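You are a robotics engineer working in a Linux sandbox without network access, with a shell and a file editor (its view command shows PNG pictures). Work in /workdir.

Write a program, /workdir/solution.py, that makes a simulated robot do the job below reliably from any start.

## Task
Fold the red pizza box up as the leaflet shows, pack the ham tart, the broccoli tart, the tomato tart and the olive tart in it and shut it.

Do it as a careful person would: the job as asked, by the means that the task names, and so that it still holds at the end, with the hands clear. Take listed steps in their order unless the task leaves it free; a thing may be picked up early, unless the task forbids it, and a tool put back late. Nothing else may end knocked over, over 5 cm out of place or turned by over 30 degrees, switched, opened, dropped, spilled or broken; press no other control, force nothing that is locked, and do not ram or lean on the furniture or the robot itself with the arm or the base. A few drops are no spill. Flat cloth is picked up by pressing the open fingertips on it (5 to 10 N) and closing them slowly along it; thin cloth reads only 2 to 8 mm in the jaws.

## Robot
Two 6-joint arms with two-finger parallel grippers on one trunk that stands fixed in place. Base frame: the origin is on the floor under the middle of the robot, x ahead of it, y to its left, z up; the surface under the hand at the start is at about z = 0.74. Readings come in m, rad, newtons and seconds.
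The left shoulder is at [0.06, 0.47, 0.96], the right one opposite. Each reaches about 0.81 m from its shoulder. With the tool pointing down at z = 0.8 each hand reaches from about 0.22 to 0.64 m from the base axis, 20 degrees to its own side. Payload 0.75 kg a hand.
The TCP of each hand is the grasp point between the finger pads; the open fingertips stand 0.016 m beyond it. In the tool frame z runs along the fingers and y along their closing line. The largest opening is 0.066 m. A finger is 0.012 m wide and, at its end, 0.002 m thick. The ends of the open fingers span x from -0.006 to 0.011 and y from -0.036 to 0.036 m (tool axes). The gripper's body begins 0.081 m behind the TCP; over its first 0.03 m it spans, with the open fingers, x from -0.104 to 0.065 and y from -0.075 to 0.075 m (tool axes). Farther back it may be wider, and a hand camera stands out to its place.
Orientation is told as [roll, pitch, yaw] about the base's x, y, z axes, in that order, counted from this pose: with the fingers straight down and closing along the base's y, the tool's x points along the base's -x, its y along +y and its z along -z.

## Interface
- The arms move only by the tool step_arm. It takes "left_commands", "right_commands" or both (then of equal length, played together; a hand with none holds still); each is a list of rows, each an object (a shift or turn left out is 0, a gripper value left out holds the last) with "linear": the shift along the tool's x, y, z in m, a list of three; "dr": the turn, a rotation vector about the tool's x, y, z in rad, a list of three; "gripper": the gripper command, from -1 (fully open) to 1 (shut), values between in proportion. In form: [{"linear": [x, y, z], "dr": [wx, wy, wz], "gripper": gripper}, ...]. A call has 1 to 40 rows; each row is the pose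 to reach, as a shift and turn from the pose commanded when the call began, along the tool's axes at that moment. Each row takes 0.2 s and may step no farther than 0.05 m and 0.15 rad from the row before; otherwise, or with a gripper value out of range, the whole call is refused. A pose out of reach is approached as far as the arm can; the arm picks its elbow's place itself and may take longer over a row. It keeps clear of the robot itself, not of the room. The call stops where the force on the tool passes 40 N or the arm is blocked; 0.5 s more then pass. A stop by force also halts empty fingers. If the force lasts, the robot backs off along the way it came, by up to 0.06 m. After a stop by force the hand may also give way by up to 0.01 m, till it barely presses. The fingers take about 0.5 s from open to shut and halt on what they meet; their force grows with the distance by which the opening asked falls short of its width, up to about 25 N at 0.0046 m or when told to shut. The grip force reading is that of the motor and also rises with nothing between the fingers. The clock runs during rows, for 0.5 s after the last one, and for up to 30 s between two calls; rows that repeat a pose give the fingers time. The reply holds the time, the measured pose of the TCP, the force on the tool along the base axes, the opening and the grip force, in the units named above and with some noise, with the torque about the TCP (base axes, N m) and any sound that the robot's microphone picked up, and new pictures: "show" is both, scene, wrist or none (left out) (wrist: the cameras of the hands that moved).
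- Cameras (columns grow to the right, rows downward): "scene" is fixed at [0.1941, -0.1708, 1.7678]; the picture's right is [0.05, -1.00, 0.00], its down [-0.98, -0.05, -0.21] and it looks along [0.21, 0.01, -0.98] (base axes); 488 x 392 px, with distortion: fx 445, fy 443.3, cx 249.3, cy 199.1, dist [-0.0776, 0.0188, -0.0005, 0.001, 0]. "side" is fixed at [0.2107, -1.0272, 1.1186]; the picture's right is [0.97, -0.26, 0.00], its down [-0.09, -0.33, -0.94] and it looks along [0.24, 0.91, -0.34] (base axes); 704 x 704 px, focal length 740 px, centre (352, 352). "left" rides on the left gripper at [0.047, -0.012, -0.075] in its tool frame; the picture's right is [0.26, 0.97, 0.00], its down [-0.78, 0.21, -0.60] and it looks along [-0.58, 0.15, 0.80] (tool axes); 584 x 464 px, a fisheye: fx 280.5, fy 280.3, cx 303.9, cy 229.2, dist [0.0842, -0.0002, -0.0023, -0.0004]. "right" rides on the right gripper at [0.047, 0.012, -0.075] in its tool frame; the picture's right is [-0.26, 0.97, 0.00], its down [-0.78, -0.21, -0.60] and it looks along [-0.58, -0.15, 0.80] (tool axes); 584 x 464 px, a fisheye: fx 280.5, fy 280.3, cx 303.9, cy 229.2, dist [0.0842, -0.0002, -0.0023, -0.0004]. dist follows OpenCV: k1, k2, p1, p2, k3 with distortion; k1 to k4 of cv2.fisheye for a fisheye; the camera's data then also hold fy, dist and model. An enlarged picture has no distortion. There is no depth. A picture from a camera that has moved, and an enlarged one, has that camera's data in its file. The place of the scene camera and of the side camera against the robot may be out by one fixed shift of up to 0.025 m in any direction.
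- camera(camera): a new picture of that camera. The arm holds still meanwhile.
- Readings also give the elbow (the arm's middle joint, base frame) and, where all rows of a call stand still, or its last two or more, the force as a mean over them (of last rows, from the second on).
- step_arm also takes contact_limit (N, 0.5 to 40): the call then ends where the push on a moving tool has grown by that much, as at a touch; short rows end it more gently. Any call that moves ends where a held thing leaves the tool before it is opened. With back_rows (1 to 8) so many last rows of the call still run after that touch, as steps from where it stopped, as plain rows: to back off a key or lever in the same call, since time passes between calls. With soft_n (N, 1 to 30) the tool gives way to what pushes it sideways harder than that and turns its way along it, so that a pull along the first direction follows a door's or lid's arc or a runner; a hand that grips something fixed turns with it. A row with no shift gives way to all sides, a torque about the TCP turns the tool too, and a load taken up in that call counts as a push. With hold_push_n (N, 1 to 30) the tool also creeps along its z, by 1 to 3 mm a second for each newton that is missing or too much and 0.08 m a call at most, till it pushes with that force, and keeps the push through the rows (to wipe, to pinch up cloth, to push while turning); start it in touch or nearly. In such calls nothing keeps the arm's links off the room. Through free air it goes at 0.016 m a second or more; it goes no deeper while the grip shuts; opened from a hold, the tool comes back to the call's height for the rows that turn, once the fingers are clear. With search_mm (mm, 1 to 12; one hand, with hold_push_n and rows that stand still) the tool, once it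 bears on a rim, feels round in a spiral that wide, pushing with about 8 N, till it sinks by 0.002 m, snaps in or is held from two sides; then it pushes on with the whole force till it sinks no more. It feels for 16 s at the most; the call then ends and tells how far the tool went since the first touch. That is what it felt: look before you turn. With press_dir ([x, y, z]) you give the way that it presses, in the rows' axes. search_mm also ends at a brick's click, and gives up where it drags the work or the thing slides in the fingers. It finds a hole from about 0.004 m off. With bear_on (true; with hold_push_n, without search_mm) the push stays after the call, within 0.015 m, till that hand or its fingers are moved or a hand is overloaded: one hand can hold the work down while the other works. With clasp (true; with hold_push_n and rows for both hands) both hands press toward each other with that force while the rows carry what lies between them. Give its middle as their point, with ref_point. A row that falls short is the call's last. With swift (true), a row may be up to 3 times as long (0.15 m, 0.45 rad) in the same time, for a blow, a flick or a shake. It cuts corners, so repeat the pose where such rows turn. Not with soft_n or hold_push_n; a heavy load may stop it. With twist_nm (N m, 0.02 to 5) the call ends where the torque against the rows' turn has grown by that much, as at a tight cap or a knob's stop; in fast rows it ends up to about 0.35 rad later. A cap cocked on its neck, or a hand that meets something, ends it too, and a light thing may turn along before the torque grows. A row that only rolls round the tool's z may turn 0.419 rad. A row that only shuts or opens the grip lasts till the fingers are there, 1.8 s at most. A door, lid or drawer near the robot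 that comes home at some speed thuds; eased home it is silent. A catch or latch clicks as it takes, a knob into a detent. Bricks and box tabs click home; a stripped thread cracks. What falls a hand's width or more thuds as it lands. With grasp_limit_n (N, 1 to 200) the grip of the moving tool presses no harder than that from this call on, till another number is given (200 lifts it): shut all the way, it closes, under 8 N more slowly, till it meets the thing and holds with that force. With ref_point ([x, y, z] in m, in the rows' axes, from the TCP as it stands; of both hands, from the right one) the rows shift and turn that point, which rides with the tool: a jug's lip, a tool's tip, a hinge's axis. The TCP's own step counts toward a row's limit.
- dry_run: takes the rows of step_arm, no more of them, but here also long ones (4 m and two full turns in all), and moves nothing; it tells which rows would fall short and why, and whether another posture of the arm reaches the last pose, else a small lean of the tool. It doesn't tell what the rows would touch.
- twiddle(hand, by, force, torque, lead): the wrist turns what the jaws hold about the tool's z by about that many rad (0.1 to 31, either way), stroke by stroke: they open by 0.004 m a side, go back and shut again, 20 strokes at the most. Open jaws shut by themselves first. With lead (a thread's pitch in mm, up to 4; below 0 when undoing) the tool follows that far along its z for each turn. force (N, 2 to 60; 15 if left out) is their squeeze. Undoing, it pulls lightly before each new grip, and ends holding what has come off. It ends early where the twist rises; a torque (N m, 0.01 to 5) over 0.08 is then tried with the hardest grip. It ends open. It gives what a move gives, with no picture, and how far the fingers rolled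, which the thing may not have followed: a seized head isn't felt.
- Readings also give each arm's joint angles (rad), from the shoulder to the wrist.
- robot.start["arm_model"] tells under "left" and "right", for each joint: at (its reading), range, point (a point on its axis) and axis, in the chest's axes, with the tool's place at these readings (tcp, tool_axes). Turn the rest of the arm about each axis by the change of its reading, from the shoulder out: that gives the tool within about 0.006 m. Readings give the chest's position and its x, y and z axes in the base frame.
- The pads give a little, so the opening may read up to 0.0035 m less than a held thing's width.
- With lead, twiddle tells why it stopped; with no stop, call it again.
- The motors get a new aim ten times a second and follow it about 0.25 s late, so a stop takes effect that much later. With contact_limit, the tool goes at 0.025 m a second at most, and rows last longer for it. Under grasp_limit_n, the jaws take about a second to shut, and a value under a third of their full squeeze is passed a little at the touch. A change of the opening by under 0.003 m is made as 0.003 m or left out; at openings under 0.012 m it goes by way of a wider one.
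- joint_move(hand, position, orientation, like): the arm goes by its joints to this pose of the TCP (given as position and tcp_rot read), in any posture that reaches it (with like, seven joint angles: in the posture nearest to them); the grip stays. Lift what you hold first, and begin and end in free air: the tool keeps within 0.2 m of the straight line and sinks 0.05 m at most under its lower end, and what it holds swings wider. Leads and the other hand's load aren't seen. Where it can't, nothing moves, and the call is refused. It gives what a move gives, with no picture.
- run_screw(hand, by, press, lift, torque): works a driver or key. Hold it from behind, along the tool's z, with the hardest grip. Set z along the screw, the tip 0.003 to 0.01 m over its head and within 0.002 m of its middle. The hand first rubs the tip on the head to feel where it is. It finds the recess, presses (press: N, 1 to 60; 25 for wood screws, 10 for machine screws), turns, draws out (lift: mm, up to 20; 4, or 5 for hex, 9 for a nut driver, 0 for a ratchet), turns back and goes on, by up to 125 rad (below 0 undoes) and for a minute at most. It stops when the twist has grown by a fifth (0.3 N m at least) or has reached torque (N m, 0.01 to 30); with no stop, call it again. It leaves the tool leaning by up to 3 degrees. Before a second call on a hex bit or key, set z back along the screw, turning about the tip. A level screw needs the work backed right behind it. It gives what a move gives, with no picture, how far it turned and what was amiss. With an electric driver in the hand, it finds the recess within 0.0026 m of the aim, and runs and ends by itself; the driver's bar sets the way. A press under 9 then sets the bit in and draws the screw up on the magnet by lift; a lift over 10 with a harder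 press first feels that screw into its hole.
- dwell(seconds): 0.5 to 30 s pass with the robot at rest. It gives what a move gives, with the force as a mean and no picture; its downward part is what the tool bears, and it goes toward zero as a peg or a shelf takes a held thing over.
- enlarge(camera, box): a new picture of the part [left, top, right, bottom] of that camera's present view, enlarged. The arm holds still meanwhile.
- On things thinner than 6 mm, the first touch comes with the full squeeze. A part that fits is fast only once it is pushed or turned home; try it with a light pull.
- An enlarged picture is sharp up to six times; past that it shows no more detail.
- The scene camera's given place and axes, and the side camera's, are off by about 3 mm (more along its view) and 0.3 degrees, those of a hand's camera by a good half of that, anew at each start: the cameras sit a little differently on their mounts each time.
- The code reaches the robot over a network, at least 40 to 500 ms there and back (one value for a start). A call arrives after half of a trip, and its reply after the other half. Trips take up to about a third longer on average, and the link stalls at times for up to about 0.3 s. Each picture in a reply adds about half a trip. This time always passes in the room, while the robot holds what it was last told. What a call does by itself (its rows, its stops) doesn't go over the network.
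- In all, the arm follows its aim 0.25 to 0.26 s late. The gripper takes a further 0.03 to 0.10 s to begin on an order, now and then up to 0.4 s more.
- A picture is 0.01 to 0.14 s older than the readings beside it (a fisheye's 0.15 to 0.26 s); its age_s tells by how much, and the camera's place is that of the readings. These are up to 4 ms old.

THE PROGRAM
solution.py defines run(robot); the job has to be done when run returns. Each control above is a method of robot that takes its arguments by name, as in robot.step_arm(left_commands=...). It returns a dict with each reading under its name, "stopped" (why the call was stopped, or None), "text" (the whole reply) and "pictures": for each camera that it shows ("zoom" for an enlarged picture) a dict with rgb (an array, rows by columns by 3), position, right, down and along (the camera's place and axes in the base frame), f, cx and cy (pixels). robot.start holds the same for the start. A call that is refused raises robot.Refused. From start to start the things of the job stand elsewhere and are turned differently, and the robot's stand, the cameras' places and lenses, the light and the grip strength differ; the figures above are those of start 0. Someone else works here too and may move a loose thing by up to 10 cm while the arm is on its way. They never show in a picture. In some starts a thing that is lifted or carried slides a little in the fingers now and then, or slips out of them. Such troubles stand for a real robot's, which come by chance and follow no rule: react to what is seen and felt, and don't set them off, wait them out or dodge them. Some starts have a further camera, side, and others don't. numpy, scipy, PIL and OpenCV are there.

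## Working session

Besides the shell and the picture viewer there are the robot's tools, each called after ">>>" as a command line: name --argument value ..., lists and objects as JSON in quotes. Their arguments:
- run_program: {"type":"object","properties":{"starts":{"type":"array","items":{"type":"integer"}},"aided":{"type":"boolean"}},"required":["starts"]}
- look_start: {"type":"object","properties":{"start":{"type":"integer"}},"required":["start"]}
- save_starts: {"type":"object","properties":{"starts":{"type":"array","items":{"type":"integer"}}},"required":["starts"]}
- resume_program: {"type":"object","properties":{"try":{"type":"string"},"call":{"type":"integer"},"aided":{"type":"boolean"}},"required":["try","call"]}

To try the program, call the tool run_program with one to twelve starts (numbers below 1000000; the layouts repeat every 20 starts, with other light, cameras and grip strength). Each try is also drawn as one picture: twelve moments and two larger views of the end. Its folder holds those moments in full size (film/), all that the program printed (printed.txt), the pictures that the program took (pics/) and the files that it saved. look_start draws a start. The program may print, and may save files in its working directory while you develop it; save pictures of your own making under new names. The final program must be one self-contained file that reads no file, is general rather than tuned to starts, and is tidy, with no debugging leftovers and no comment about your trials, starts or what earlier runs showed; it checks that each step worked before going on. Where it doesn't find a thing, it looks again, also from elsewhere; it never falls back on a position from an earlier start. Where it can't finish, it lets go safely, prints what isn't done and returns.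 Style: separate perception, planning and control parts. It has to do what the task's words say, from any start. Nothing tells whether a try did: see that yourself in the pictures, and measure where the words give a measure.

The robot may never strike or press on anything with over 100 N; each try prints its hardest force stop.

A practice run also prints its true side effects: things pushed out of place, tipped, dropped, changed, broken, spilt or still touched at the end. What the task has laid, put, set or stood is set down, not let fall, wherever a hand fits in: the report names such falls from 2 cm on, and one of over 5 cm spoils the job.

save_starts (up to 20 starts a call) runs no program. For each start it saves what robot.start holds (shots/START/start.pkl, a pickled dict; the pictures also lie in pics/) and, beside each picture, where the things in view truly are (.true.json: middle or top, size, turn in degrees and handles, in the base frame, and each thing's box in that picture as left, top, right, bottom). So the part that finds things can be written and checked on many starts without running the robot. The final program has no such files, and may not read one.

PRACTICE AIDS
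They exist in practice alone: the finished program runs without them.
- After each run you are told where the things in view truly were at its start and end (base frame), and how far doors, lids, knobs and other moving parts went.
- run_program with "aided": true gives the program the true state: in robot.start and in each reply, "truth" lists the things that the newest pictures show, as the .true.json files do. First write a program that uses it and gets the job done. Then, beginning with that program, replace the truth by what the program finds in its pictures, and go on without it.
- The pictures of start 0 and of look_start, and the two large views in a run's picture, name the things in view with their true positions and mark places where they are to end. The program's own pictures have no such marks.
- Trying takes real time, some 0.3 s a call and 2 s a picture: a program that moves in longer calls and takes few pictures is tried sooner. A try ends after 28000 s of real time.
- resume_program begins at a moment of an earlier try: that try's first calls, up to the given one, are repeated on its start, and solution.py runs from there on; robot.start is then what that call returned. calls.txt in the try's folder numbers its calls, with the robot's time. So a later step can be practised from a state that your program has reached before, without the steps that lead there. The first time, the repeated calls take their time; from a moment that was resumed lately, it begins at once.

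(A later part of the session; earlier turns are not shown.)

>>> resume_program --try "032_start0" --call 58 --aided true

```text
start 0: the program ran to its end; ended at 172 s after 15 calls; force stops 0; side effects: none; picture: runs/039_start0/film.png
truly, at the start (base frame, m): red pizza box middle [0.376, -0.22, 0.741], turned -171.0 degrees; ham tart middle [0.365, 0.156, 0.758], turned 80.0 degrees; red pizza box inside top [0.376, -0.221, 0.743], turned -171.0 degrees; broccoli tart middle [0.377, 0.021, 0.759], turned 151.0 degrees; tomato tart middle [0.457, 0.164, 0.759], turned 106.0 degrees; olive tart middle [0.536, -0.019, 0.756], turned -139.0 degrees; red pizza box front wall middle [0.358, -0.103, 0.741], turned to -0.0 degrees (shut 90.0, open 0.0); red pizza box wall top middle [0.354, -0.073, 0.741], turned to -0.0 degrees (shut 90.0, open 0.0); red pizza box right front ear middle [0.247, -0.121, 0.741], turned to -0.0 degrees (shut 90.0, open 0.0); red pizza box inner wall middle [0.349, -0.044, 0.741], turned to -0.0 degrees (shut 90.0, open 0.0); red pizza box right side middle [0.264, -0.237, 0.741], turned to 0.0 degrees (shut 90.0, open 0.0); serving slate middle [0.46, 0.085, 0.744], turned -90.0 degrees; red pizza box left front ear middle [0.47, -0.087, 0.741], turned to -0.0 degrees (shut 90.0, open 0.0); red pizza box left side middle [0.488, -0.203, 0.741], turned to 0.0 degrees (shut 90.0, open 0.0); red pizza box back wall middle [0.394, -0.337, 0.741], turned to -0.0 degrees (shut 90.0, open 0.0); red pizza box right back ear middle [0.282, -0.353, 0.741], turned to 0.0 degrees (shut 90.0, open 0.0)
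truly, at the end (base frame, m): red pizza box middle [0.354, -0.225, 0.742], turned -170.0 degrees; ham tart middle [0.365, 0.156, 0.758], turned 80.0 degrees; red pizza box inside top [0.354, -0.226, 0.743], turned -170.0 degrees; broccoli tart middle [0.377, 0.021, 0.759], turned 151.0 degrees; tomato tart middle [0.457, 0.164, 0.759], turned 106.0 degrees; olive tart middle [0.536, -0.019, 0.756], turned -139.0 degrees; red pizza box left side middle [0.439, -0.21, 0.768], turned to 90.0 degrees (shut 90.0, open 0.0); red pizza box left front ear middle [0.43, -0.094, 0.768], turned to -22.1 degrees (shut 90.0, open 0.0); red pizza box left back ear middle [0.469, -0.322, 0.768], turned to -22.1 degrees (shut 90.0, open 0.0); red pizza box front wall middle [0.333, -0.108, 0.742], turned to 0.1 degrees (shut 90.0, open 0.0); red pizza box back wall middle [0.374, -0.341, 0.742], turned to 0.0 degrees (shut 90.0, open 0.0); red pizza box wall top middle [0.328, -0.079, 0.742], turned to -0.0 degrees (shut 90.0, open 0.0); red pizza box inner wall middle [0.323, -0.05, 0.742], turned to -0.0 degrees (shut 90.0, open 0.0); serving slate middle [0.46, 0.085, 0.744], turned -90.0 degrees; red pizza box right side middle [0.242, -0.244, 0.742], turned to 0.1 degrees (shut 90.0, open 0.0); box leaflet middle [0.731, -0.282, 0.873], turned -83.0 degrees
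truly, parts that move: red pizza box front wall turns from 90 (shut) to 0 (open) degrees: -0 at the start, -0 to 0.1 on the way, 0.1 at the end; red pizza box wall top turns from 90 (shut) to 0 (open) degrees: -0 at the start, -0 to -0 on the way, -0 at the end; red pizza box right front ear turns from 90 (shut) to 0 (open) degrees: -0 at the start, -0 to 0.2 on the way, 0.1 at the end; red pizza box inner wall turns from 90 (shut) to 0 (open) degrees: -0 at the start, -0 to -0 on the way, -0 at the end; red pizza box right side turns from 90 (shut) to 0 (open) degrees: 0 at the start, 0 to 0.1 on the way, 0.1 at the end; red pizza box left front ear turns from 90 (shut) to 0 (open) degrees: -0 at the start, -44.8 to -0 on the way, -22.1 at the end; red pizza box left side turns from 90 (shut) to 0 (open) degrees: 0 at the start, 0 to 150.8 on the way, 90 at the end; red pizza box back wall turns from 90 (shut) to 0 (open) degrees: -0 at the start, -0 to -0 on the way, 0 at the end
  saw#61 n122 0.85 [ 363.3 -220.6] z0.7 h10.3  
over 43.0 158.0 w 62.4 64.2 0.1 a 1.4 -0.2 F 14.9 T82 [ 360. -224.]
over 43.0 158.0 w 51.8 50.8 0.1 a 0.6 0.0 F 9.7 T105 [ 359. -224.]
over 43.0 158.0 w 35.1 33.8 0.0 a 1.1 0.1 F 17.2 T127 [ 359. -224.]
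over 43.0 158.0 w 26.8 28.6 4.1 a 1.1 0.1 F 18.8 T138 [ 359. -224.]
over 43.0 158.0 w 17.2 21.2 9.5 a 3.0 1.6 F 20.5 T144 [ 357. -224.]
dwelt T151
  saw#73 n73 0.48 [ 357.5 -221. ] z0.5 h10.5 98 T90
   CHEAT
```

```bash
cd /workdir && wc dev/*.py && ls runs | tail -20
```

```text
  143   642  4640 dev/a_geo.py
  149   812  6031 dev/b_box.py
  235  1423 10783 dev/c_see.py
   23    80  1292 dev/cal0.py
   17    36   927 dev/e1.py
   26    77  1828 dev/e10.py
    3     9   143 dev/e11.py
    8    22   378 dev/e12.py
    7    19   367 dev/e13.py
    4    12   190 dev/e14.py
   10    25   516 dev/e15.py
   22    57  1283 dev/e2.py
   16    43  1008 dev/e3.py
   22    63  1104 dev/e4.py
   19    56  1286 dev/e5.py
   13    37  1051 dev/e6.py
   23    65  1436 dev/e7.py
   16    51  1239 dev/e8.py
   26    84  1891 dev/e9.py
  255  1769 12310 dev/e_plan.py
  185   904  7974 dev/f_ctl.py
  195  1131 10386 dev/g_job.py
   33    97  1954 dev/kin0.py
   70   268  3707 dev/lib0.py
   11    35   577 dev/mont.py
   31   143  2035 dev/pin0.py
   59   158  3681 dev/vis0.py
   49   262  3505 dev/x_dev.py
 1670  8380 83522 total
020_start0
021_start0
022_start0
023_start0
024_start0
025_start0
026_start0
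027_start0
028_start0
029_start0
030_start0
031_start0
032_start0
033_start0
034_start0
035_start0
036_start0
037_start0
038_start0
039_start0
```

```bash
cd /workdir && cat dev/a_geo.py dev/b_box.py
```

```text
from copy import copy
from dataclasses import dataclass, field, replace

import cv2
import numpy as np
from scipy.ndimage import map_coordinates
from scipy.optimize import least_squares
from scipy.spatial.transform import Rotation

# ---------------------------------------------------------------------------
# Geometry
# ---------------------------------------------------------------------------

MM = 0.001
X, Y, Z = np.eye(3)
rad, deg = np.radians, np.degrees
TOOL_DOWN = np.diag([-1.0, 1.0, -1.0])
OPEN = 66 * MM


def vec(*values):
    return np.array(values, float)


def unit(v):
    return v / np.linalg.norm(v)


def rot(rotvec):
    return Rotation.from_rotvec(rotvec).as_matrix()


def rotvec(matrix):
    return Rotation.from_matrix(matrix).as_rotvec()


def rot_x(a):
    c, s = np.cos(a), np.sin(a)
    return np.array([[1, 0, 0], [0, c, -s], [0, s, c]])


def rot_y(a):
    c, s = np.cos(a), np.sin(a)
    return np.array([[c, 0, s], [0, 1, 0], [-s, 0, c]])


def rot_z(a):
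    c, s = np.cos(a), np.sin(a)
    return np.array([[c, -s, 0], [s, c, 0], [0, 0, 1]])


def wrap(angle):
    return (angle + np.pi) % (2 * np.pi) - np.pi


def tool_axes(along, closing):
    """Tool orientation with the fingers along one direction, closing along another."""
    z = unit(along)
    y = unit(closing - z * (closing @ z))
    return np.stack([np.cross(y, z), y, z], axis=1)


class Failure(Exception):
    """A step of the job could not be done."""


@dataclass
class Way:
    """A true tool pose, with the opening asked and the force and torque to exert there."""

    p: np.ndarray
    R: np.ndarray
    width: float = OPEN
    force: np.ndarray = field(default_factory=lambda: np.zeros(3))
    torque: np.ndarray = field(default_factory=lambda: np.zeros(3))

    def toward(self, other, t):
        def mix(a, b):
            return a + (b - a) * t

        R = self.R @ rot(rotvec(self.R.T @ other.R) * t)
        return Way(mix(self.p, other.p), R, mix(self.width, other.width),
                   mix(self.force, other.force), mix(self.torque, other.torque))

    def shifted(self, by, **changes):
        return replace(self, p=self.p + by, **changes)


class Kinematics:
    """Joint angles to tool pose and back, for one arm."""

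    UPPER, OFFSET, FORE, HAND = 0.3, 0.06, 0.3, 0.2
    LOW = vec(-3.054, -1.815, 0.035, -3.054, -1.8326, -3.054)
    HIGH = vec(3.054, 1.2217, 3.1067, 3.054, 2.199, 3.054)
    FLANGE = np.array([[0, 0, 1], [0, 1, 0], [-1, 0, 0.0]])

    def __init__(self, side):
        left = side == "left"
        self.shoulder = vec(0.06, 0.47 if left else -0.47, 0.96)
        self.sign = vec(-1, 1, 1, -1, 1, -1) if left else np.ones(6)

    def chain(self, q):
        """Tool position and axes, then each joint's axis and a point on it."""
        q = q * self.sign
        waist = rot_z(q[0])
        upper = waist @ rot_y(q[1])
        fore = upper @ rot_y(q[2] - np.pi / 2)
        rolled = fore @ rot_x(q[3])
        hand = rolled @ rot_y(q[4]) @ rot_x(q[5])
        elbow = self.shoulder + upper @ vec(self.OFFSET, 0, self.UPPER)
        wrist = elbow + fore[:, 0] * self.FORE
        axes = np.array([Z, waist[:, 1], waist[:, 1], fore[:, 0], rolled[:, 1], hand[:, 0]])
        points = np.array([self.shoulder, self.shoulder, elbow, wrist, wrist, wrist])
        return wrist + hand[:, 0] * self.HAND, hand @ self.FLANGE, axes * self.sign[:, None], points

    def forward(self, q):
        return self.chain(q)[:2]

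    def inverse(self, p, R):
        """Joint angles with the elbow up and the wrist bent down, or None if too far."""
        w = p - R[:, 2] * self.HAND - self.shoulder
        reach, span = np.hypot(w[0], w[1]), np.linalg.norm(w)
        a, b = np.hypot(self.OFFSET, self.UPPER), self.FORE
        if not 0.1 < span < a + b:
            return None
        bend = np.arctan2(self.OFFSET, self.UPPER)
        q0 = np.arctan2(w[1], w[0])
        q1 = np.arctan2(reach, w[2]) - np.arccos((a * a + span * span - b * b) / (2 * a * span)) - bend
        q2 = np.pi - np.arccos((a * a + b * b - span * span) / (2 * a * b)) + bend
        m = (rot_z(q0) @ rot_y(q1 + q2 - np.pi / 2)).T @ R @ self.FLANGE.T
        q3 = np.arctan2(m[1, 0], -m[2, 0])
        q4 = np.arccos(np.clip(m[0, 0], -1, 1))
        q5 = np.arctan2(m[0, 1], m[0, 2])
        return vec(q0, q1, q2, q3, q4, q5) * self.sign

    def margin(self, q):
        """How far (rad) a posture is from the joints' ends and from a straight wrist or elbow."""
        if q is None:
            return -1.0
        q = q * self.sign
        return min((q - self.LOW).min(), (self.HIGH - q).min(), q[4] - 0.2, q[2] - 0.35)


# ---------------------------------------------------------------------------
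# The box: its die-cut shape, and where its panels are once creases are bent
# ---------------------------------------------------------------------------

TABLE = 0.74
CARD = 3 * MM


@dataclass
class Panel:
    """A panel of the flat blank: x toward the left side, y toward the front wall."""

    parent: str
    hinge: np.ndarray
    out: np.ndarray
    corners: np.ndarray

    @property
    def length(self):
        return ((self.corners - self.hinge) @ self.out).max()

    def depth(self, points):
        """How far points of the blank's plane lie inside the (convex) panel."""
        a = self.corners[:, :2]
        side = np.roll(a, -1, axis=0) - a
        inward = np.stack([-side[:, 1], side[:, 0]], axis=1) / np.linalg.norm(side, axis=1)[:, None]
        return (points[:, :2] @ inward.T - (a * inward).sum(1)).min(1)


def die_cut():
    panels = {}

    def add(name, parent, hinge, out, corners):
        corners = np.array([(*c, 0) for c in corners]) * MM
        if np.cross(corners[1] - corners[0], corners[2] - corners[1])[2] < 0:
            corners = corners[::-1]
        panels[name] = Panel(parent, vec(*hinge, 0) * MM, vec(*out, 0), corners)

    def strip(name, parent, y0, x0, y1, x1):
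        add(name, parent, (0, y0), (0, np.sign(y1 - y0)), [(x0, y0), (x1, y1), (-x1, y1), (-x0, y0)])

    strip("base", "", -91.6, 86.5, 91.6, 86.5)
    strip("front wall", "base", 91.6, 88, 144.7, 88)
    strip("wall top", "front wall", 144.7, 84.4, 151.5, 84.4)
    strip("inner wall", "wall top", 151.5, 84.4, 202.6, 81.2)
    strip("back wall", "base", -91.6, 88, -145, 88)
    strip("lid", "back wall", -145, 82, -317.5, 82)
    strip("flap", "lid", -317.5, 76, -361.5, 65.5)
    side = [(86.5, -88.3), (139.7, -88.3), (139.7, 88.3), (86.5, 88.3)]
    ear = [(90.1, 88.3), (137.8, 88.3), (137.8, 128.1), (127.9, 148.3), (90.1, 148.3)]
    wing = [(82, -151), (91, -152.5), (103, -160), (115, -177), (126.5, -200), (126.5, -293), (82, -310)]
    for hand, sx in (("left", 1), ("right", -1)):
        add(f"{hand} side", "base", (sx * 86.5, 0), (sx, 0), [(sx * x, y) for x, y in side])
        add(f"{hand} wing", "lid", (sx * 82, -246), (sx, 0), [(sx * x, y) for x, y in wing])
        for end, sy in (("front", 1), ("back", -1)):
            add(f"{hand} {end} ear", f"{hand} side", (sx * 114, sy * 88.3), (0, sy),
                [(sx * x, sy * y) for x, y in ear])
    return panels


PANELS = die_cut()
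NAMES = list(PANELS)
TAB_SPAN, SLOT_SPAN = (32 * MM, 65 * MM), (83.1 * MM, 87.7 * MM)


def cut_edges(step=4 * MM):
    """Points along the blank's cut edges, their outward normals and their panels' numbers."""
    rows = []

    def add(name, a, b):
        length = np.linalg.norm(b - a)
        normal = np.cross((b - a) / length, Z)
        for s in np.arange(3 * MM, length - 2.5 * MM, step):
            point = a + (b - a) * s / length
            tab = name == "inner wall" and normal[1] > 0.9 and \
                TAB_SPAN[0] - 3 * MM < abs(point[0]) < TAB_SPAN[1] + 3 * MM
            beyond = (point + normal * 0.5 * MM)[None]
            joined = any(other != name and p.depth(beyond)[0] > 0 for other, p in PANELS.items())
            if not tab and not joined:
                rows.append((point, normal, NAMES.index(name)))

    for name, panel in PANELS.items():
        for a, b in zip(panel.corners, np.roll(panel.corners, -1, axis=0)):
            add(name, a, b)
    for low, high in (TAB_SPAN, (-TAB_SPAN[1], -TAB_SPAN[0])):
        add("base", vec(high, SLOT_SPAN[0], 0), vec(low, SLOT_SPAN[0], 0))
        add("base", vec(low, SLOT_SPAN[1], 0), vec(high, SLOT_SPAN[1], 0))
    return [np.array(column) for column in zip(*rows)]


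EDGE_POINTS, EDGE_NORMALS, EDGE_PANELS = cut_edges()


def carried_by(name):
    """The panel and all that hang on it."""
    return [name] + [n for child, p in PANELS.items() if p.parent == name for n in carried_by(child)]


@dataclass
class Box:
    """Where the middle of the base lies (on its underside), and each crease's angle."""

    p: np.ndarray
    heading: float
    angles: dict = field(default_factory=lambda: dict.fromkeys(NAMES[1:], 0.0))

    @property
    def R(self):
        return rot_z(self.heading)

    def at(self, x, y, z=0.0):
        return self.p + self.R @ vec(x, y, z)

    def bent(self, **angles):
        return replace(self, angles={**self.angles, **angles})

    def frames(self):
        """For each panel, the shift and turn that take it from the flat blank to its place."""
        frames = {"base": (self.p + Z * CARD / 2, self.R)}
        for name in NAMES[1:]:
            panel = PANELS[name]
            p, R = frames[panel.parent]
            a = self.angles[name]
            bent = R @ (rot_x(a * panel.out[1]) if panel.out[1] else rot_y(-a * panel.out[0]))
            frames[name] = (p + (R - bent) @ panel.hinge, bent)
        return [np.array(column) for column in zip(*frames.values())]

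    def place(self, points, panels):
        """World positions of points of the flat blank that lie on the numbered panels."""
        p, R = self.frames()
        return p[panels] + np.einsum("nij,nj->ni", R[panels], points)

    def point(self, name, x, y, z=0.0):
        return self.place(vec(x, y, z)[None], [NAMES.index(name)])[0]

    def outlines(self):
        return [p + panel.corners @ R.T for p, R, panel in zip(*self.frames(), PANELS.values())]

    def hides(self, eye, points, panels):
        """Which points are hidden from the eye by another panel."""
        hidden = np.zeros(len(points), bool)
        for number, (p, R, panel) in enumerate(zip(*self.frames(), PANELS.values())):
            start, ends = (eye - p) @ R, (points - p) @ R
            behind = (ends[:, 2] * np.sign(start[2]) < 0) & (panels != number)
            t = start[2] / np.where(behind, start[2] - ends[:, 2], 1.0)
            hidden |= behind & (panel.depth(start + (ends - start) * t[:, None]) > -2.5 * MM)
        return hidden
```

```bash
cd /workdir && cat dev/c_see.py dev/e_plan.py
```

```text
# ---------------------------------------------------------------------------
# Perception
# ---------------------------------------------------------------------------


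class View:
    """A picture, the camera's lens and pose, and how red each pixel is."""

    FINGER = np.array([(x, y, z) for z, xs, ys in ((19, (-7, 10), (-2, 4)), (-62, (-26, 25), (5, 44)))
                       for x in xs for y in ys]) * MM

    def __init__(self, picture):
        self.lens, self.rgb = picture, np.asarray(picture["rgb"])
        self.p = np.array(picture["position"], float)
        u, _, vt = np.linalg.svd(np.stack([picture[k] for k in ("right", "down", "along")], axis=1))
        self.R = u @ vt
        self.pivot = self.p
        self.log = np.log(cv2.GaussianBlur(self.rgb.astype(np.float32), (0, 0), 0.7) + 8)
        self.red = self.log @ np.float32([1, -2, 1])
        self.clear = np.ones(self.red.shape, np.uint8)

    def mask_hand(self, p, R, width):
        """Leave out the fingers of the hand that carries the camera, and the lens's dark rim."""
        rows, columns = np.indices(self.clear.shape)
        self.clear[np.hypot(columns - self.lens["cx"], rows - self.lens["cy"]) > 1.15 * self.lens["f"]] = 0
        t = np.linspace(0, 1, 9)[:, None, None, None]
        for sign in (1, -1):
            corners = (self.FINGER + Y * width / 2) * (1, sign, 1)
            chords = (corners[:, None] * t + corners * (1 - t)).reshape(-1, 3)
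            hull = cv2.convexHull(self.project(p + chords @ R.T).astype(np.int32))
            cv2.fillConvexPoly(self.clear, hull, 0)

    def pixels(self, local):
        lens, x, y, z = self.lens, local[..., 0], local[..., 1], local[..., 2]
        if lens.get("model") == "fisheye":
            r = np.hypot(x, y) + 1e-12
            t = np.arctan2(r, z)
            scale = t * np.polyval([*lens["dist"][::-1], 1], np.minimum(t, 1.5) ** 2) / r
            x, y = x * scale, y * scale
        else:
            z = np.maximum(z, 1e-3)
            x, y = x / z, y / z
            if lens.get("dist") is not None:
                k1, k2, p1, p2, k3 = lens["dist"]
                r2 = np.minimum(x * x + y * y, 1.5)
                scale = 1 + r2 * (k1 + r2 * (k2 + r2 * k3))
                x, y = (x * scale + 2 * p1 * x * y + p2 * (r2 + 2 * x * x),
                        y * scale + 2 * p2 * x * y + p1 * (r2 + 2 * y * y))
        return np.stack([lens["f"] * x + lens["cx"], lens.get("fy", lens["f"]) * y + lens["cy"]], axis=-1)

    def project(self, points):
        return self.pixels((points - self.p) @ self.R)

    def sample(self, image, pixels, outside=0.0):
        return map_coordinates(image, [pixels[..., 1], pixels[..., 0]], order=1, cval=outside, output=float)

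    def sees(self, pixels):
        return self.sample(self.clear, pixels) > 0.99


@dataclass
class Edges:
    """Points on the box's cut edges, with where and which way round they show in a picture."""

    points: np.ndarray
    panels: np.ndarray
    pixels: np.ndarray
    normals: np.ndarray

    def __getitem__(self, which):
        return Edges(self.points[which], self.panels[which], self.pixels[which], self.normals[which])

    def __len__(self):
        return len(self.points)

    def misfit(self, view, box, p, R):
        """Distance in pixels from each edge as seen to the box as a camera at p, R would see it."""
        local = (box.place(self.points, self.panels) - p) @ R
        return ((view.pixels(local) - self.pixels) * self.normals).sum(1)


def expected_edges(view, box, names=NAMES):
    """The rims of the red faces that are turned toward the camera and in plain sight."""
    chosen = np.isin(EDGE_PANELS, [NAMES.index(name) for name in names])
    flat, out, panels = EDGE_POINTS[chosen], EDGE_NORMALS[chosen], EDGE_PANELS[chosen]
    sight = view.p - box.place(flat, panels)
    facing = (sight * box.frames()[1][panels, :, 2]).sum(1) / np.linalg.norm(sight, axis=1)
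    flat = flat + np.outer(np.sign(facing), Z * CARD / 2)
    points = box.place(flat, panels)
    pixels = view.project(points)
    along = view.project(box.place(flat + np.cross(Z, out) * MM, panels)) - pixels
    normals = along[:, ::-1] * (1, -1) / np.linalg.norm(along, axis=1)[:, None]
    across = ((view.project(box.place(flat + out * MM, panels)) - pixels) * normals).sum(1)
    normals *= np.sign(across)[:, None]
    plain = view.sees(pixels) & ~box.hides(view.p, points, panels) & (np.abs(facing) > 0.07)
    return Edges(flat, panels, pixels, normals)[plain]


def red_steps(view, edges, reach):
    """How sharply the red falls off at each half pixel within reach of the expected edges."""
    offsets = np.arange(-reach - 2.5, reach + 2.51, 0.5)
    lines = edges.pixels[:, None] + edges.normals[:, None] * offsets[:, None]
    red = np.where(view.sees(lines), view.sample(view.red, lines), np.nan)
    smooth = (red[:, :-2] + red[:, 1:-1] + red[:, 2:]) / 3
    steps = np.where(smooth[:, :-6] > 0.4, smooth[:, :-6] - smooth[:, 6:], 0.0)
    return offsets[4:-4], np.nan_to_num(steps)


def measured_edges(view, edges, reach):
    """Those expected edges that show within reach, moved to where they do."""
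    offsets, steps = red_steps(view, edges, reach)
    rows = np.arange(len(edges))
    peak = (steps[:, 1:-1] >= steps[:, :-2]) & (steps[:, 1:-1] > steps[:, 2:])
    nearness = 1 - 0.4 * np.abs(offsets[1:-1]) / reach
    best = (np.minimum(steps[:, 1:-1], 0.6) * peak * nearness).argmax(1) + 1
    before, top, after = (steps[rows, best + k] for k in (-1, 0, 1))
    shift = offsets[best] + 0.25 * (before - after) / np.minimum(before - 2 * top + after, -1e-6)
    found = (top > 0.2) & peak[rows, best - 1]
    return replace(edges, pixels=edges.pixels + edges.normals * shift[:, None])[found]


def robust_solve(misfit, start, spread, scale, rounds=3):
    """Gauss-Newton on pixel misfits, heeding outliers little; each unknown is drawn toward 0."""
    x = start.copy()
    for _ in range(rounds):
        r = misfit(x)
        J = np.stack([(misfit(x + 1e-6 * e) - r) / 1e-6 for e in np.eye(len(x))], axis=1)
        weight = 0.25 / (1 + (r / scale) ** 2) ** 2
        information = J.T @ (J * weight[:, None]) + np.diag(spread ** -2.0)
        x -= np.linalg.solve(information, J.T @ (r * weight) + x / spread ** 2)
    return x, np.sqrt(np.diag(np.linalg.inv(information)))


@dataclass
class Sighting:
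    """The box as fitted to a picture."""

    box: Box
    edges: Edges
    share: float
    doubt: dict


def fit_box(view, box, reaches, loose=(), slack=1.0, names=NAMES):
    """Fit the box's place and its creases' angles to the edges in a picture.

    The loose creases may be at any angle, the others near the known one. Slack
    scales how far the camera's height and lean are distrusted.
    """
    creases = [name for name in NAMES[1:] if name in loose or abs(box.angles[name]) > 0.01]
    spread = vec(0.03, 0.03, 1.5 * MM * slack, 0.2, rad(0.4) * slack, rad(0.4) * slack,
                 *(rad(30 if name in loose else 1.5) for name in creases))

    def state(x):
        angles = {name: box.angles[name] + change for name, change in zip(creases, x[6:])}
        lean = rot_x(x[4]) @ rot_y(x[5])
        return (Box(box.p + x[:3], box.heading + x[3], {**box.angles, **angles}),
                view.pivot + lean @ (view.p - view.pivot), lean @ view.R)

    x, leaned = np.zeros(len(spread)), copy(view)
    for reach in reaches:
        fitted, leaned.p, leaned.R = state(x)
        expected = expected_edges(leaned, fitted, names)
        edges = measured_edges(view, expected, reach)
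        x, doubt = robust_solve(lambda x: edges.misfit(view, *state(x)), x, spread, max(1.0, reach / 2))
    edges = edges[np.abs(edges.misfit(view, *state(x))) < 1.2]
    return Sighting(state(x)[0], edges, len(edges) / max(len(expected), 60),
                    {"place": np.hypot(*doubt[:2]), **dict(zip(creases, doubt[6:]))})


def scan_creases(view, box, names, low, high):
    """The box with these creases at the common angle at which their panels' edges show best."""
    def score(angle):
        edges = expected_edges(view, box.bent(**dict.fromkeys(names, angle)), carried_by(names[0]))
        steps = red_steps(view, edges, 1.5)[1].max(1)
        return np.clip(steps, 0, 0.5).sum() / (len(edges) + 8)

    best = max(np.arange(low, high, rad(2) / len(names)), key=score)
    return box.bent(**dict.fromkeys(names, best))


def search_box(view, box, headings, radius):
    """The box moved to where, within radius of its place, its red shape fits the picture best."""
    cell, half = 4 * MM, 100
    count = int(radius / cell) + half
    dx, dy = np.meshgrid(*[np.arange(-count, count + 1) * cell] * 2)
    pixels = view.project(np.stack([box.p[0] + dx, box.p[1] + dy, np.full_like(dx, TABLE)], axis=-1))
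    seen = view.sees(pixels)
    red = np.clip((view.sample(view.red - np.median(view.red), pixels) - 0.3) / 0.25, 0, 1) * seen
    inside, beside = np.float32(red - 0.35 * seen), np.float32(red)
    best = (-np.inf, box)
    for heading in headings:
        shape = np.zeros((2 * half + 1, 2 * half + 1), np.float32)
        for outline in replace(box, heading=heading).outlines():
            rays = outline - view.p
            shadow = view.p + rays * ((TABLE - view.p[2]) / np.minimum(rays[:, 2:], -0.02))
            cv2.fillConvexPoly(shape, np.round((shadow - box.p)[:, :2] / cell + half).astype(np.int32), 1)
        rim = cv2.dilate(shape, np.ones((9, 9))) - shape
        score = cv2.matchTemplate(inside, shape, cv2.TM_CCORR) - 2 * cv2.matchTemplate(beside, rim, cv2.TM_CCORR)
        _, top, _, place = cv2.minMaxLoc(score)
        if top > best[0]:
            shift = (vec(*place, 0) - (count - half) * (X + Y)) * cell
            best = (top, replace(box, p=box.p + shift, heading=heading))
    return best[1]


@dataclass
class Shot:
    """A wrist picture of the flat blank, for calibrating the arm that took it."""

    q: np.ndarray
    view: View
    edges: Edges


def calibrate(arm, shots, box, box_known):
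    """Find the arm's joint offsets and its camera's seat; returns the box and the misfit in pixels."""
    shift, place = (6 * MM, 1e-5) if box_known else (2 * MM, 0.03)
    spread = vec(*[0.05] * 6, *[shift] * 3, *[2 * MM] * 3, *[0.004] * 3, place, place, 3 * place)

    def apply(x):
        arm.offset, arm.shift, arm.seat = x[:6], x[6:9], x[9:15]
        return replace(box, p=box.p + vec(*x[15:17], 0), heading=box.heading + x[17])

    def misfit(x):
        moved = apply(x)
        return np.concatenate([s.edges.misfit(s.view, moved, *arm.camera(s.q)) for s in shots])

    x = np.zeros(len(spread))
    for scale in (40, 6, 2):
        x, _ = robust_solve(misfit, x, spread, scale)
    error = np.median(np.abs(misfit(x)))
    return apply(x), error


# ---------------------------------------------------------------------------
# Planning
# ---------------------------------------------------------------------------

TIP, TIP_X, TIP_HALF, TIP_THICK = 16 * MM, 2 * MM, 5.5 * MM, 1.6 * MM
FINGER_LEAN = rad(7)
PRESS, PUSH = 20.0, 14.0
HOVER = TABLE + 85 * MM


def hand_axes(yaw, lean_x=0.0, lean_y=0.0):
    """Fingers down, turned by yaw; then the fingertips swung toward the base's x and y."""
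    return rot_y(-lean_x) @ rot_x(lean_y) @ rot_z(yaw) @ TOOL_DOWN


def finger_points(width):
    """Points along the edges and faces of both fingers, in the tool's axes."""
    tip = np.array([(-5.5, 0, 0), (0, 0, 0), (5.5, 0, 0), (5.5, 2, 0), (0, 2, 0), (-5.5, 2, 0)]) * MM
    root = np.array([(-20, 8.6, -70), (0, 8.6, -70), (20, 8.6, -70), (30, 30, -70), (0, 36, -70), (-30, 30, -70)]) * MM
    t = np.linspace(0, 1, 20)[:, None, None]
    finger = (tip + (root - tip) * t).reshape(-1, 3) + vec(TIP_X, width / 2, TIP)
    return np.concatenate([finger, finger * (1, -1, 1)])


def clearance(box, names, way):
    """How near the fingers pass to these panels as they come straight down to a pose."""
    points = way.p + finger_points(way.width) @ way.R.T
    points = (points + np.arange(0, 60, 3)[:, None, None] * MM * Z).reshape(-1, 3)
    nearest = np.inf
    for name, p, R in zip(NAMES, *box.frames()):
        if name in names:
            flat = (points - p) @ R
            beside, off = np.maximum(-PANELS[name].depth(flat), 0), np.maximum(np.abs(flat[:, 2]) - CARD / 2, 0)
            nearest = min(nearest, np.hypot(beside, off).min())
    return nearest


def calibration_ways(side, box):
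    """Hand poses that show the flat blank from varied postures."""
    middle = box.at(0, -80 * MM)[1]
    front = box.at(0, 200 * MM)[1]
    if side == "right":
        table = [(0.40, middle + 0.16, 0.17, 0, 0, 0), (0.46, middle + 0.10, 0.12, -80, 8, 25),
                 (0.46, middle - 0.02, 0.13, -100, -25, 0), (0.44, middle - 0.13, 0.12, -60, 0, -28),
                 (0.34, middle - 0.10, 0.19, 10, -15, 0), (0.33, middle - 0.02, 0.12, 70, -25, -10),
                 (0.35, middle + 0.09, 0.12, 90, 0, 28), (0.42, middle + 0.12, 0.13, 30, -20, -15)]
    else:
        near = max(front + 0.08, 0.0)
        table = [(0.33, near + 0.04, 0.24, -30, 0, -25), (0.40, near + 0.02, 0.16, -90, 10, -30),
                 (0.30, near - 0.02, 0.14, -130, 0, -20), (0.28, near - 0.05, 0.15, -60, 20, -35),
                 (0.38, near + 0.02, 0.20, 0, -15, -35), (0.30, near + 0.03, 0.26, -100, 0, -10)]
    return [Way(vec(x, y, TABLE + z), hand_axes(*rad(angles))) for x, y, z, *angles in table]


@dataclass
class Stance:
    """One fingertip stands on the card and holds it down while the other finger works.

    The hand is posed about that anchor: the working finger lies toward out,
    roll leans the hand away from it, and pitch leans it across that line.
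    """

    anchor: np.ndarray
    out: np.ndarray
    sign: int = 1
    pitch: float = 0.0

    def axes(self, roll=0.0, yaw=0.0):
        out = rot_z(yaw) @ self.out
        along, closing = out * np.sin(roll) - Z * np.cos(roll), out * np.cos(roll) + Z * np.sin(roll)
        return tool_axes(along, closing * self.sign) @ rot_y(self.pitch * self.sign)

    def foot(self, R, width):
        """From the TCP to the anchor finger's place on the card."""
        corners = [R @ vec(TIP_X + x, -self.sign * (width / 2 + y), TIP)
                   for x in (-TIP_HALF, TIP_HALF) for y in (0, TIP_THICK)]
        return vec(*(R @ vec(TIP_X, -self.sign * (width / 2 + TIP_THICK), TIP))[:2], min(c[2] for c in corners))

    def way(self, width, roll=0.0, yaw=0.0, height=0.0, squeeze=0.0, press=0.0, pull=0.0):
        R = self.axes(roll, yaw)
        foot = self.foot(R, width)
        force = -Z * press - rot_z(yaw) @ self.out * pull
        return Way(self.anchor + Z * height - foot, R, max(width - squeeze, 0.0), force, np.cross(foot, force))

    def as_felt(self, arm):
        """The same stance about the place where the anchor finger now is."""
        p, R = arm.pose()
        return replace(self, anchor=p + self.foot(R, arm.width))


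@dataclass
class Flap:
    """A panel to bend up off the table, in the plane across its crease."""

    name: str
    creases: tuple
    spots: tuple
    deepest: float
    top_roll: float = rad(35)
    lead: float = rad(60)
    away: float = 0.0

    def angle(self, box):
        return sum(box.angles[name] for name in self.creases)

    def bent(self, box, angle):
        """The box with the flap at this angle; of two creases, the one that has given way gives more."""
        weaker = max(self.creases[::-1], key=box.angles.get)
        return box.bent(**{weaker: box.angles[weaker] + angle - self.angle(box)})

    def stance(self, box, inset, spot, sign, pitch):
        panel = PANELS[self.creases[0]]
        flat = panel.hinge - panel.out * (inset + TIP_THICK) + np.abs(np.cross(Z, panel.out)) * spot
        return Stance(box.at(flat[0], flat[1], CARD), box.R @ panel.out, sign, pitch)

    def section(self, box):
        """Points on the flap's two faces: (outward, up) from the floor at its crease."""
        first = PANELS[self.creases[0]]
        names = [name for name in carried_by(self.creases[0]) if PANELS[name].out @ first.out > 0.5]
        flat = [(PANELS[name].hinge + first.out * s + Z * z, NAMES.index(name)) for name in names
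                for s in np.linspace(0, PANELS[name].length, 50) for z in (-CARD / 2, CARD / 2)]
        points = box.place(*map(np.array, zip(*flat))) - box.at(*first.hinge[:2], CARD)
        return points @ np.stack([box.R @ first.out, Z], axis=1)

    def opening(self, box, inset, roll):
        """The opening at which the working finger touches the flap."""
        points = self.section(box) + (inset, 0)
        across, up = points @ vec(np.cos(roll), np.sin(roll)), points @ vec(-np.sin(roll), np.cos(roll))
        return (across - np.maximum(up, 0) * np.tan(FINGER_LEAN))[up > -1.5 * MM].max()

    def widest_inset(self, box, gap):
        """How far inside the crease the anchor can stand with the flap between the open fingers."""
        return max(OPEN - gap - self.opening(box, 0.0, 0.0), 4.5 * MM)

    def highest_peak(self, inset):
        """Past a moderate angle the fingertip pushes near the crease, and needs a deep inset for leverage."""
        return rad(125) if inset < 0.65 * self.deepest else np.inf


FLAPS = {flap.name: flap for flap in (
    Flap("left side", ("left side",), (0, -0.03, 0.03, -0.06, 0.06), 45 * MM),
    Flap("right side", ("right side",), (0, -0.03, 0.03, -0.06, 0.06), 45 * MM),
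    Flap("inner wall", ("wall top", "inner wall"), (0, -0.018, 0.018), 46 * MM),
    Flap("front wall", ("front wall",), (0,), 20 * MM, rad(45), rad(45), rad(12)),
    Flap("left wing", ("left wing",), (0, -0.033, 0.033), 42 * MM),
    Flap("right wing", ("right wing",), (0, -0.033, 0.033), 42 * MM),
    Flap("flap", ("flap",), (0, -0.025, 0.025, -0.05, 0.05), 42 * MM))}


def strain(arm, ways):
    """How ill a path suits the arm: 0 with room in all joints, over 100 if out of reach."""
    margin = arm.margin(ways)
    if margin < 0:
        return 100 - margin
    return 30 * max(0.0, 0.15 - margin) + 0.05 * abs(arm.joints(ways[0])[5] - arm.q[5])


def best_stance(arm, flap, box):
    """The most upright stance from which the arm can roll that far with room in its joints."""
    def cost(choice):
        stances = [flap.stance(box, inset, *choice) for inset in (5 * MM, flap.deepest)]
        ways = [s.way(50 * MM, r) for s in stances for r in np.linspace(0, flap.top_roll, 4)]
        return strain(arm, ways + [stances[0].way(OPEN, height=0.08)]) + 3 * abs(choice[2]) + 4 * abs(choice[0])

    choices = [(spot, sign, rad(pitch)) for spot in flap.spots for sign in (1, -1)
               for pitch in (0, 8, -8, 15, -15, 22, -22)]
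    best = min(choices, key=cost)
    return best, cost(best)


def overfold_path(flap, box, stance, inset, peak):
    """Poses that squeeze and roll a raised flap from one angle to another; and those that let it back."""
    bend, back, start = [], [], flap.angle(box)
    for angle in np.linspace(start, peak, 2 + int((peak - start) / rad(5))):
        roll = np.clip(angle - flap.lead, 0, flap.top_roll)
        width = min(flap.opening(flap.bent(box, angle), inset, roll), OPEN)
        load = np.clip((angle - start) / rad(40), 0, 1)
        over = np.clip((angle - rad(105)) / rad(35), 0, 1)
        way = stance.way(width, roll, squeeze=3 * MM * load, press=PRESS - 6 * over, pull=5 * load)
        push = -Z * PUSH * over
        tip = way.R @ vec(TIP_X, stance.sign * width / 2, TIP)
        bend.append(replace(way, force=way.force + push, torque=way.torque + np.cross(tip, push)))
        back.append(stance.way(min(width + 3 * MM, OPEN), roll, press=8))
    return bend, back[::-1][1::2]


EAR_ROLL, EAR_RADIUS = rad(5), 44 * MM


def ear_sweep(box, name, sign, peak):
    """Plan a pinch that sweeps an ear of an upright side round toward the anchor finger.

    The anchor stands on the floor where the ear is to get to: at the peak angle,
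    or as far round as the opening allows. The working fingertip circles the crease.
    Returns the stance, the angle to be reached and the hand's (opening, yaw) on the way.
    """
    panel, angle = PANELS[name], box.angles[name]
    turning = np.cross(panel.out, -X * np.sign(panel.hinge[0]))[2]
    crease = box.at(PANELS[panel.parent].hinge[0], panel.hinge[1], CARD)

    def ray(a):
        return box.R @ rot_z(turning * a) @ panel.out

    for reached in np.arange(min(peak, angle + rad(100)), angle, -rad(4)):
        bearing = reached + rad(2)
        anchor, out = crease + ray(bearing) * EAR_RADIUS, ray(bearing - np.pi / 2)
        pitch = np.interp(reached, rad((100, 140)), rad((10, -12)))
        stance, steps = Stance(anchor - out * TIP_THICK, out, sign, turning * pitch), []
        for gap in rad(np.arange(4, 150, 3)):
            longest = EAR_RADIUS * np.cos(gap) + np.sqrt(OPEN ** 2 - (EAR_RADIUS * np.sin(gap)) ** 2)
            span = crease + ray(bearing - gap) * min(EAR_RADIUS, longest) - anchor
            width, yaw = np.linalg.norm(span), np.arctan2(np.cross(out, span)[2], out @ span)
            steps.insert(0, (width, yaw))
            if bearing - gap < angle and clearance(box, (name,), stance.way(width, EAR_ROLL, yaw)) > 4 * MM:
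                return stance, reached, steps
    raise Failure(f"there is no room for the fingers at the {name}")


def lock_path(box, sign):
    """Astride the hooked front wall: the inner finger presses the inner wall down over the ears, then both close."""
    crease, R = box.at(0, PANELS["front wall"].hinge[1]), tool_axes(-Z, box.R @ Y * sign)
    inner = PANELS["inner wall"]
    touch = (box.point("inner wall", 0, inner.hinge[1] + inner.length - 8 * MM, -CARD / 2) - crease) @ box.R / MM

    def way(out, up, width=OPEN, press=0.0):
        middle = crease + box.R @ vec(0, out * MM + width / 2, up * MM + TIP)
        return Way(middle - R[:, 0] * TIP_X, R, width, -Z * press)

    out, up = touch[1:]
    return [way(out + 4, up + 25), way(out + 2, up + 3), way(min(out - 13, -20), 54, press=3), way(-27, 45, press=4),
            way(-29, 34, press=5), way(-22, 25, 40 * MM, press=5), way(-12, 22, 16 * MM, press=4), way(-3.4, 22, 0.0, press=4)]


def wall_grip(box, name, sign, width, height=0.0):
    """The fingers astride the middle of an upright wall."""
    panel = PANELS[name]
    middle = box.point(name, *(panel.hinge + panel.out * 25 * MM))
    return Way(middle + Z * (TIP + height), tool_axes(-Z, box.R @ panel.out * sign), width)


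def extent(box):
    """The least and the greatest x and y of the box."""
    corners = np.concatenate(box.outlines())[:, :2]
    return corners.min(0), corners.max(0)


def slide_path(box, x, y, heading, limit):
    """Places of the box on its way to a new one, held back where it would pass the limit in x or y."""
    places = []
    for t in np.linspace(0, 1, 13)[1:]:
        moved = replace(box, p=box.p + (vec(x, y, box.p[2]) - box.p) * t, heading=box.heading + wrap(heading - box.heading) * t)
        places.append(replace(moved, p=moved.p - vec(*np.maximum(extent(moved)[1] - limit, 0), 0)))
    return places
```

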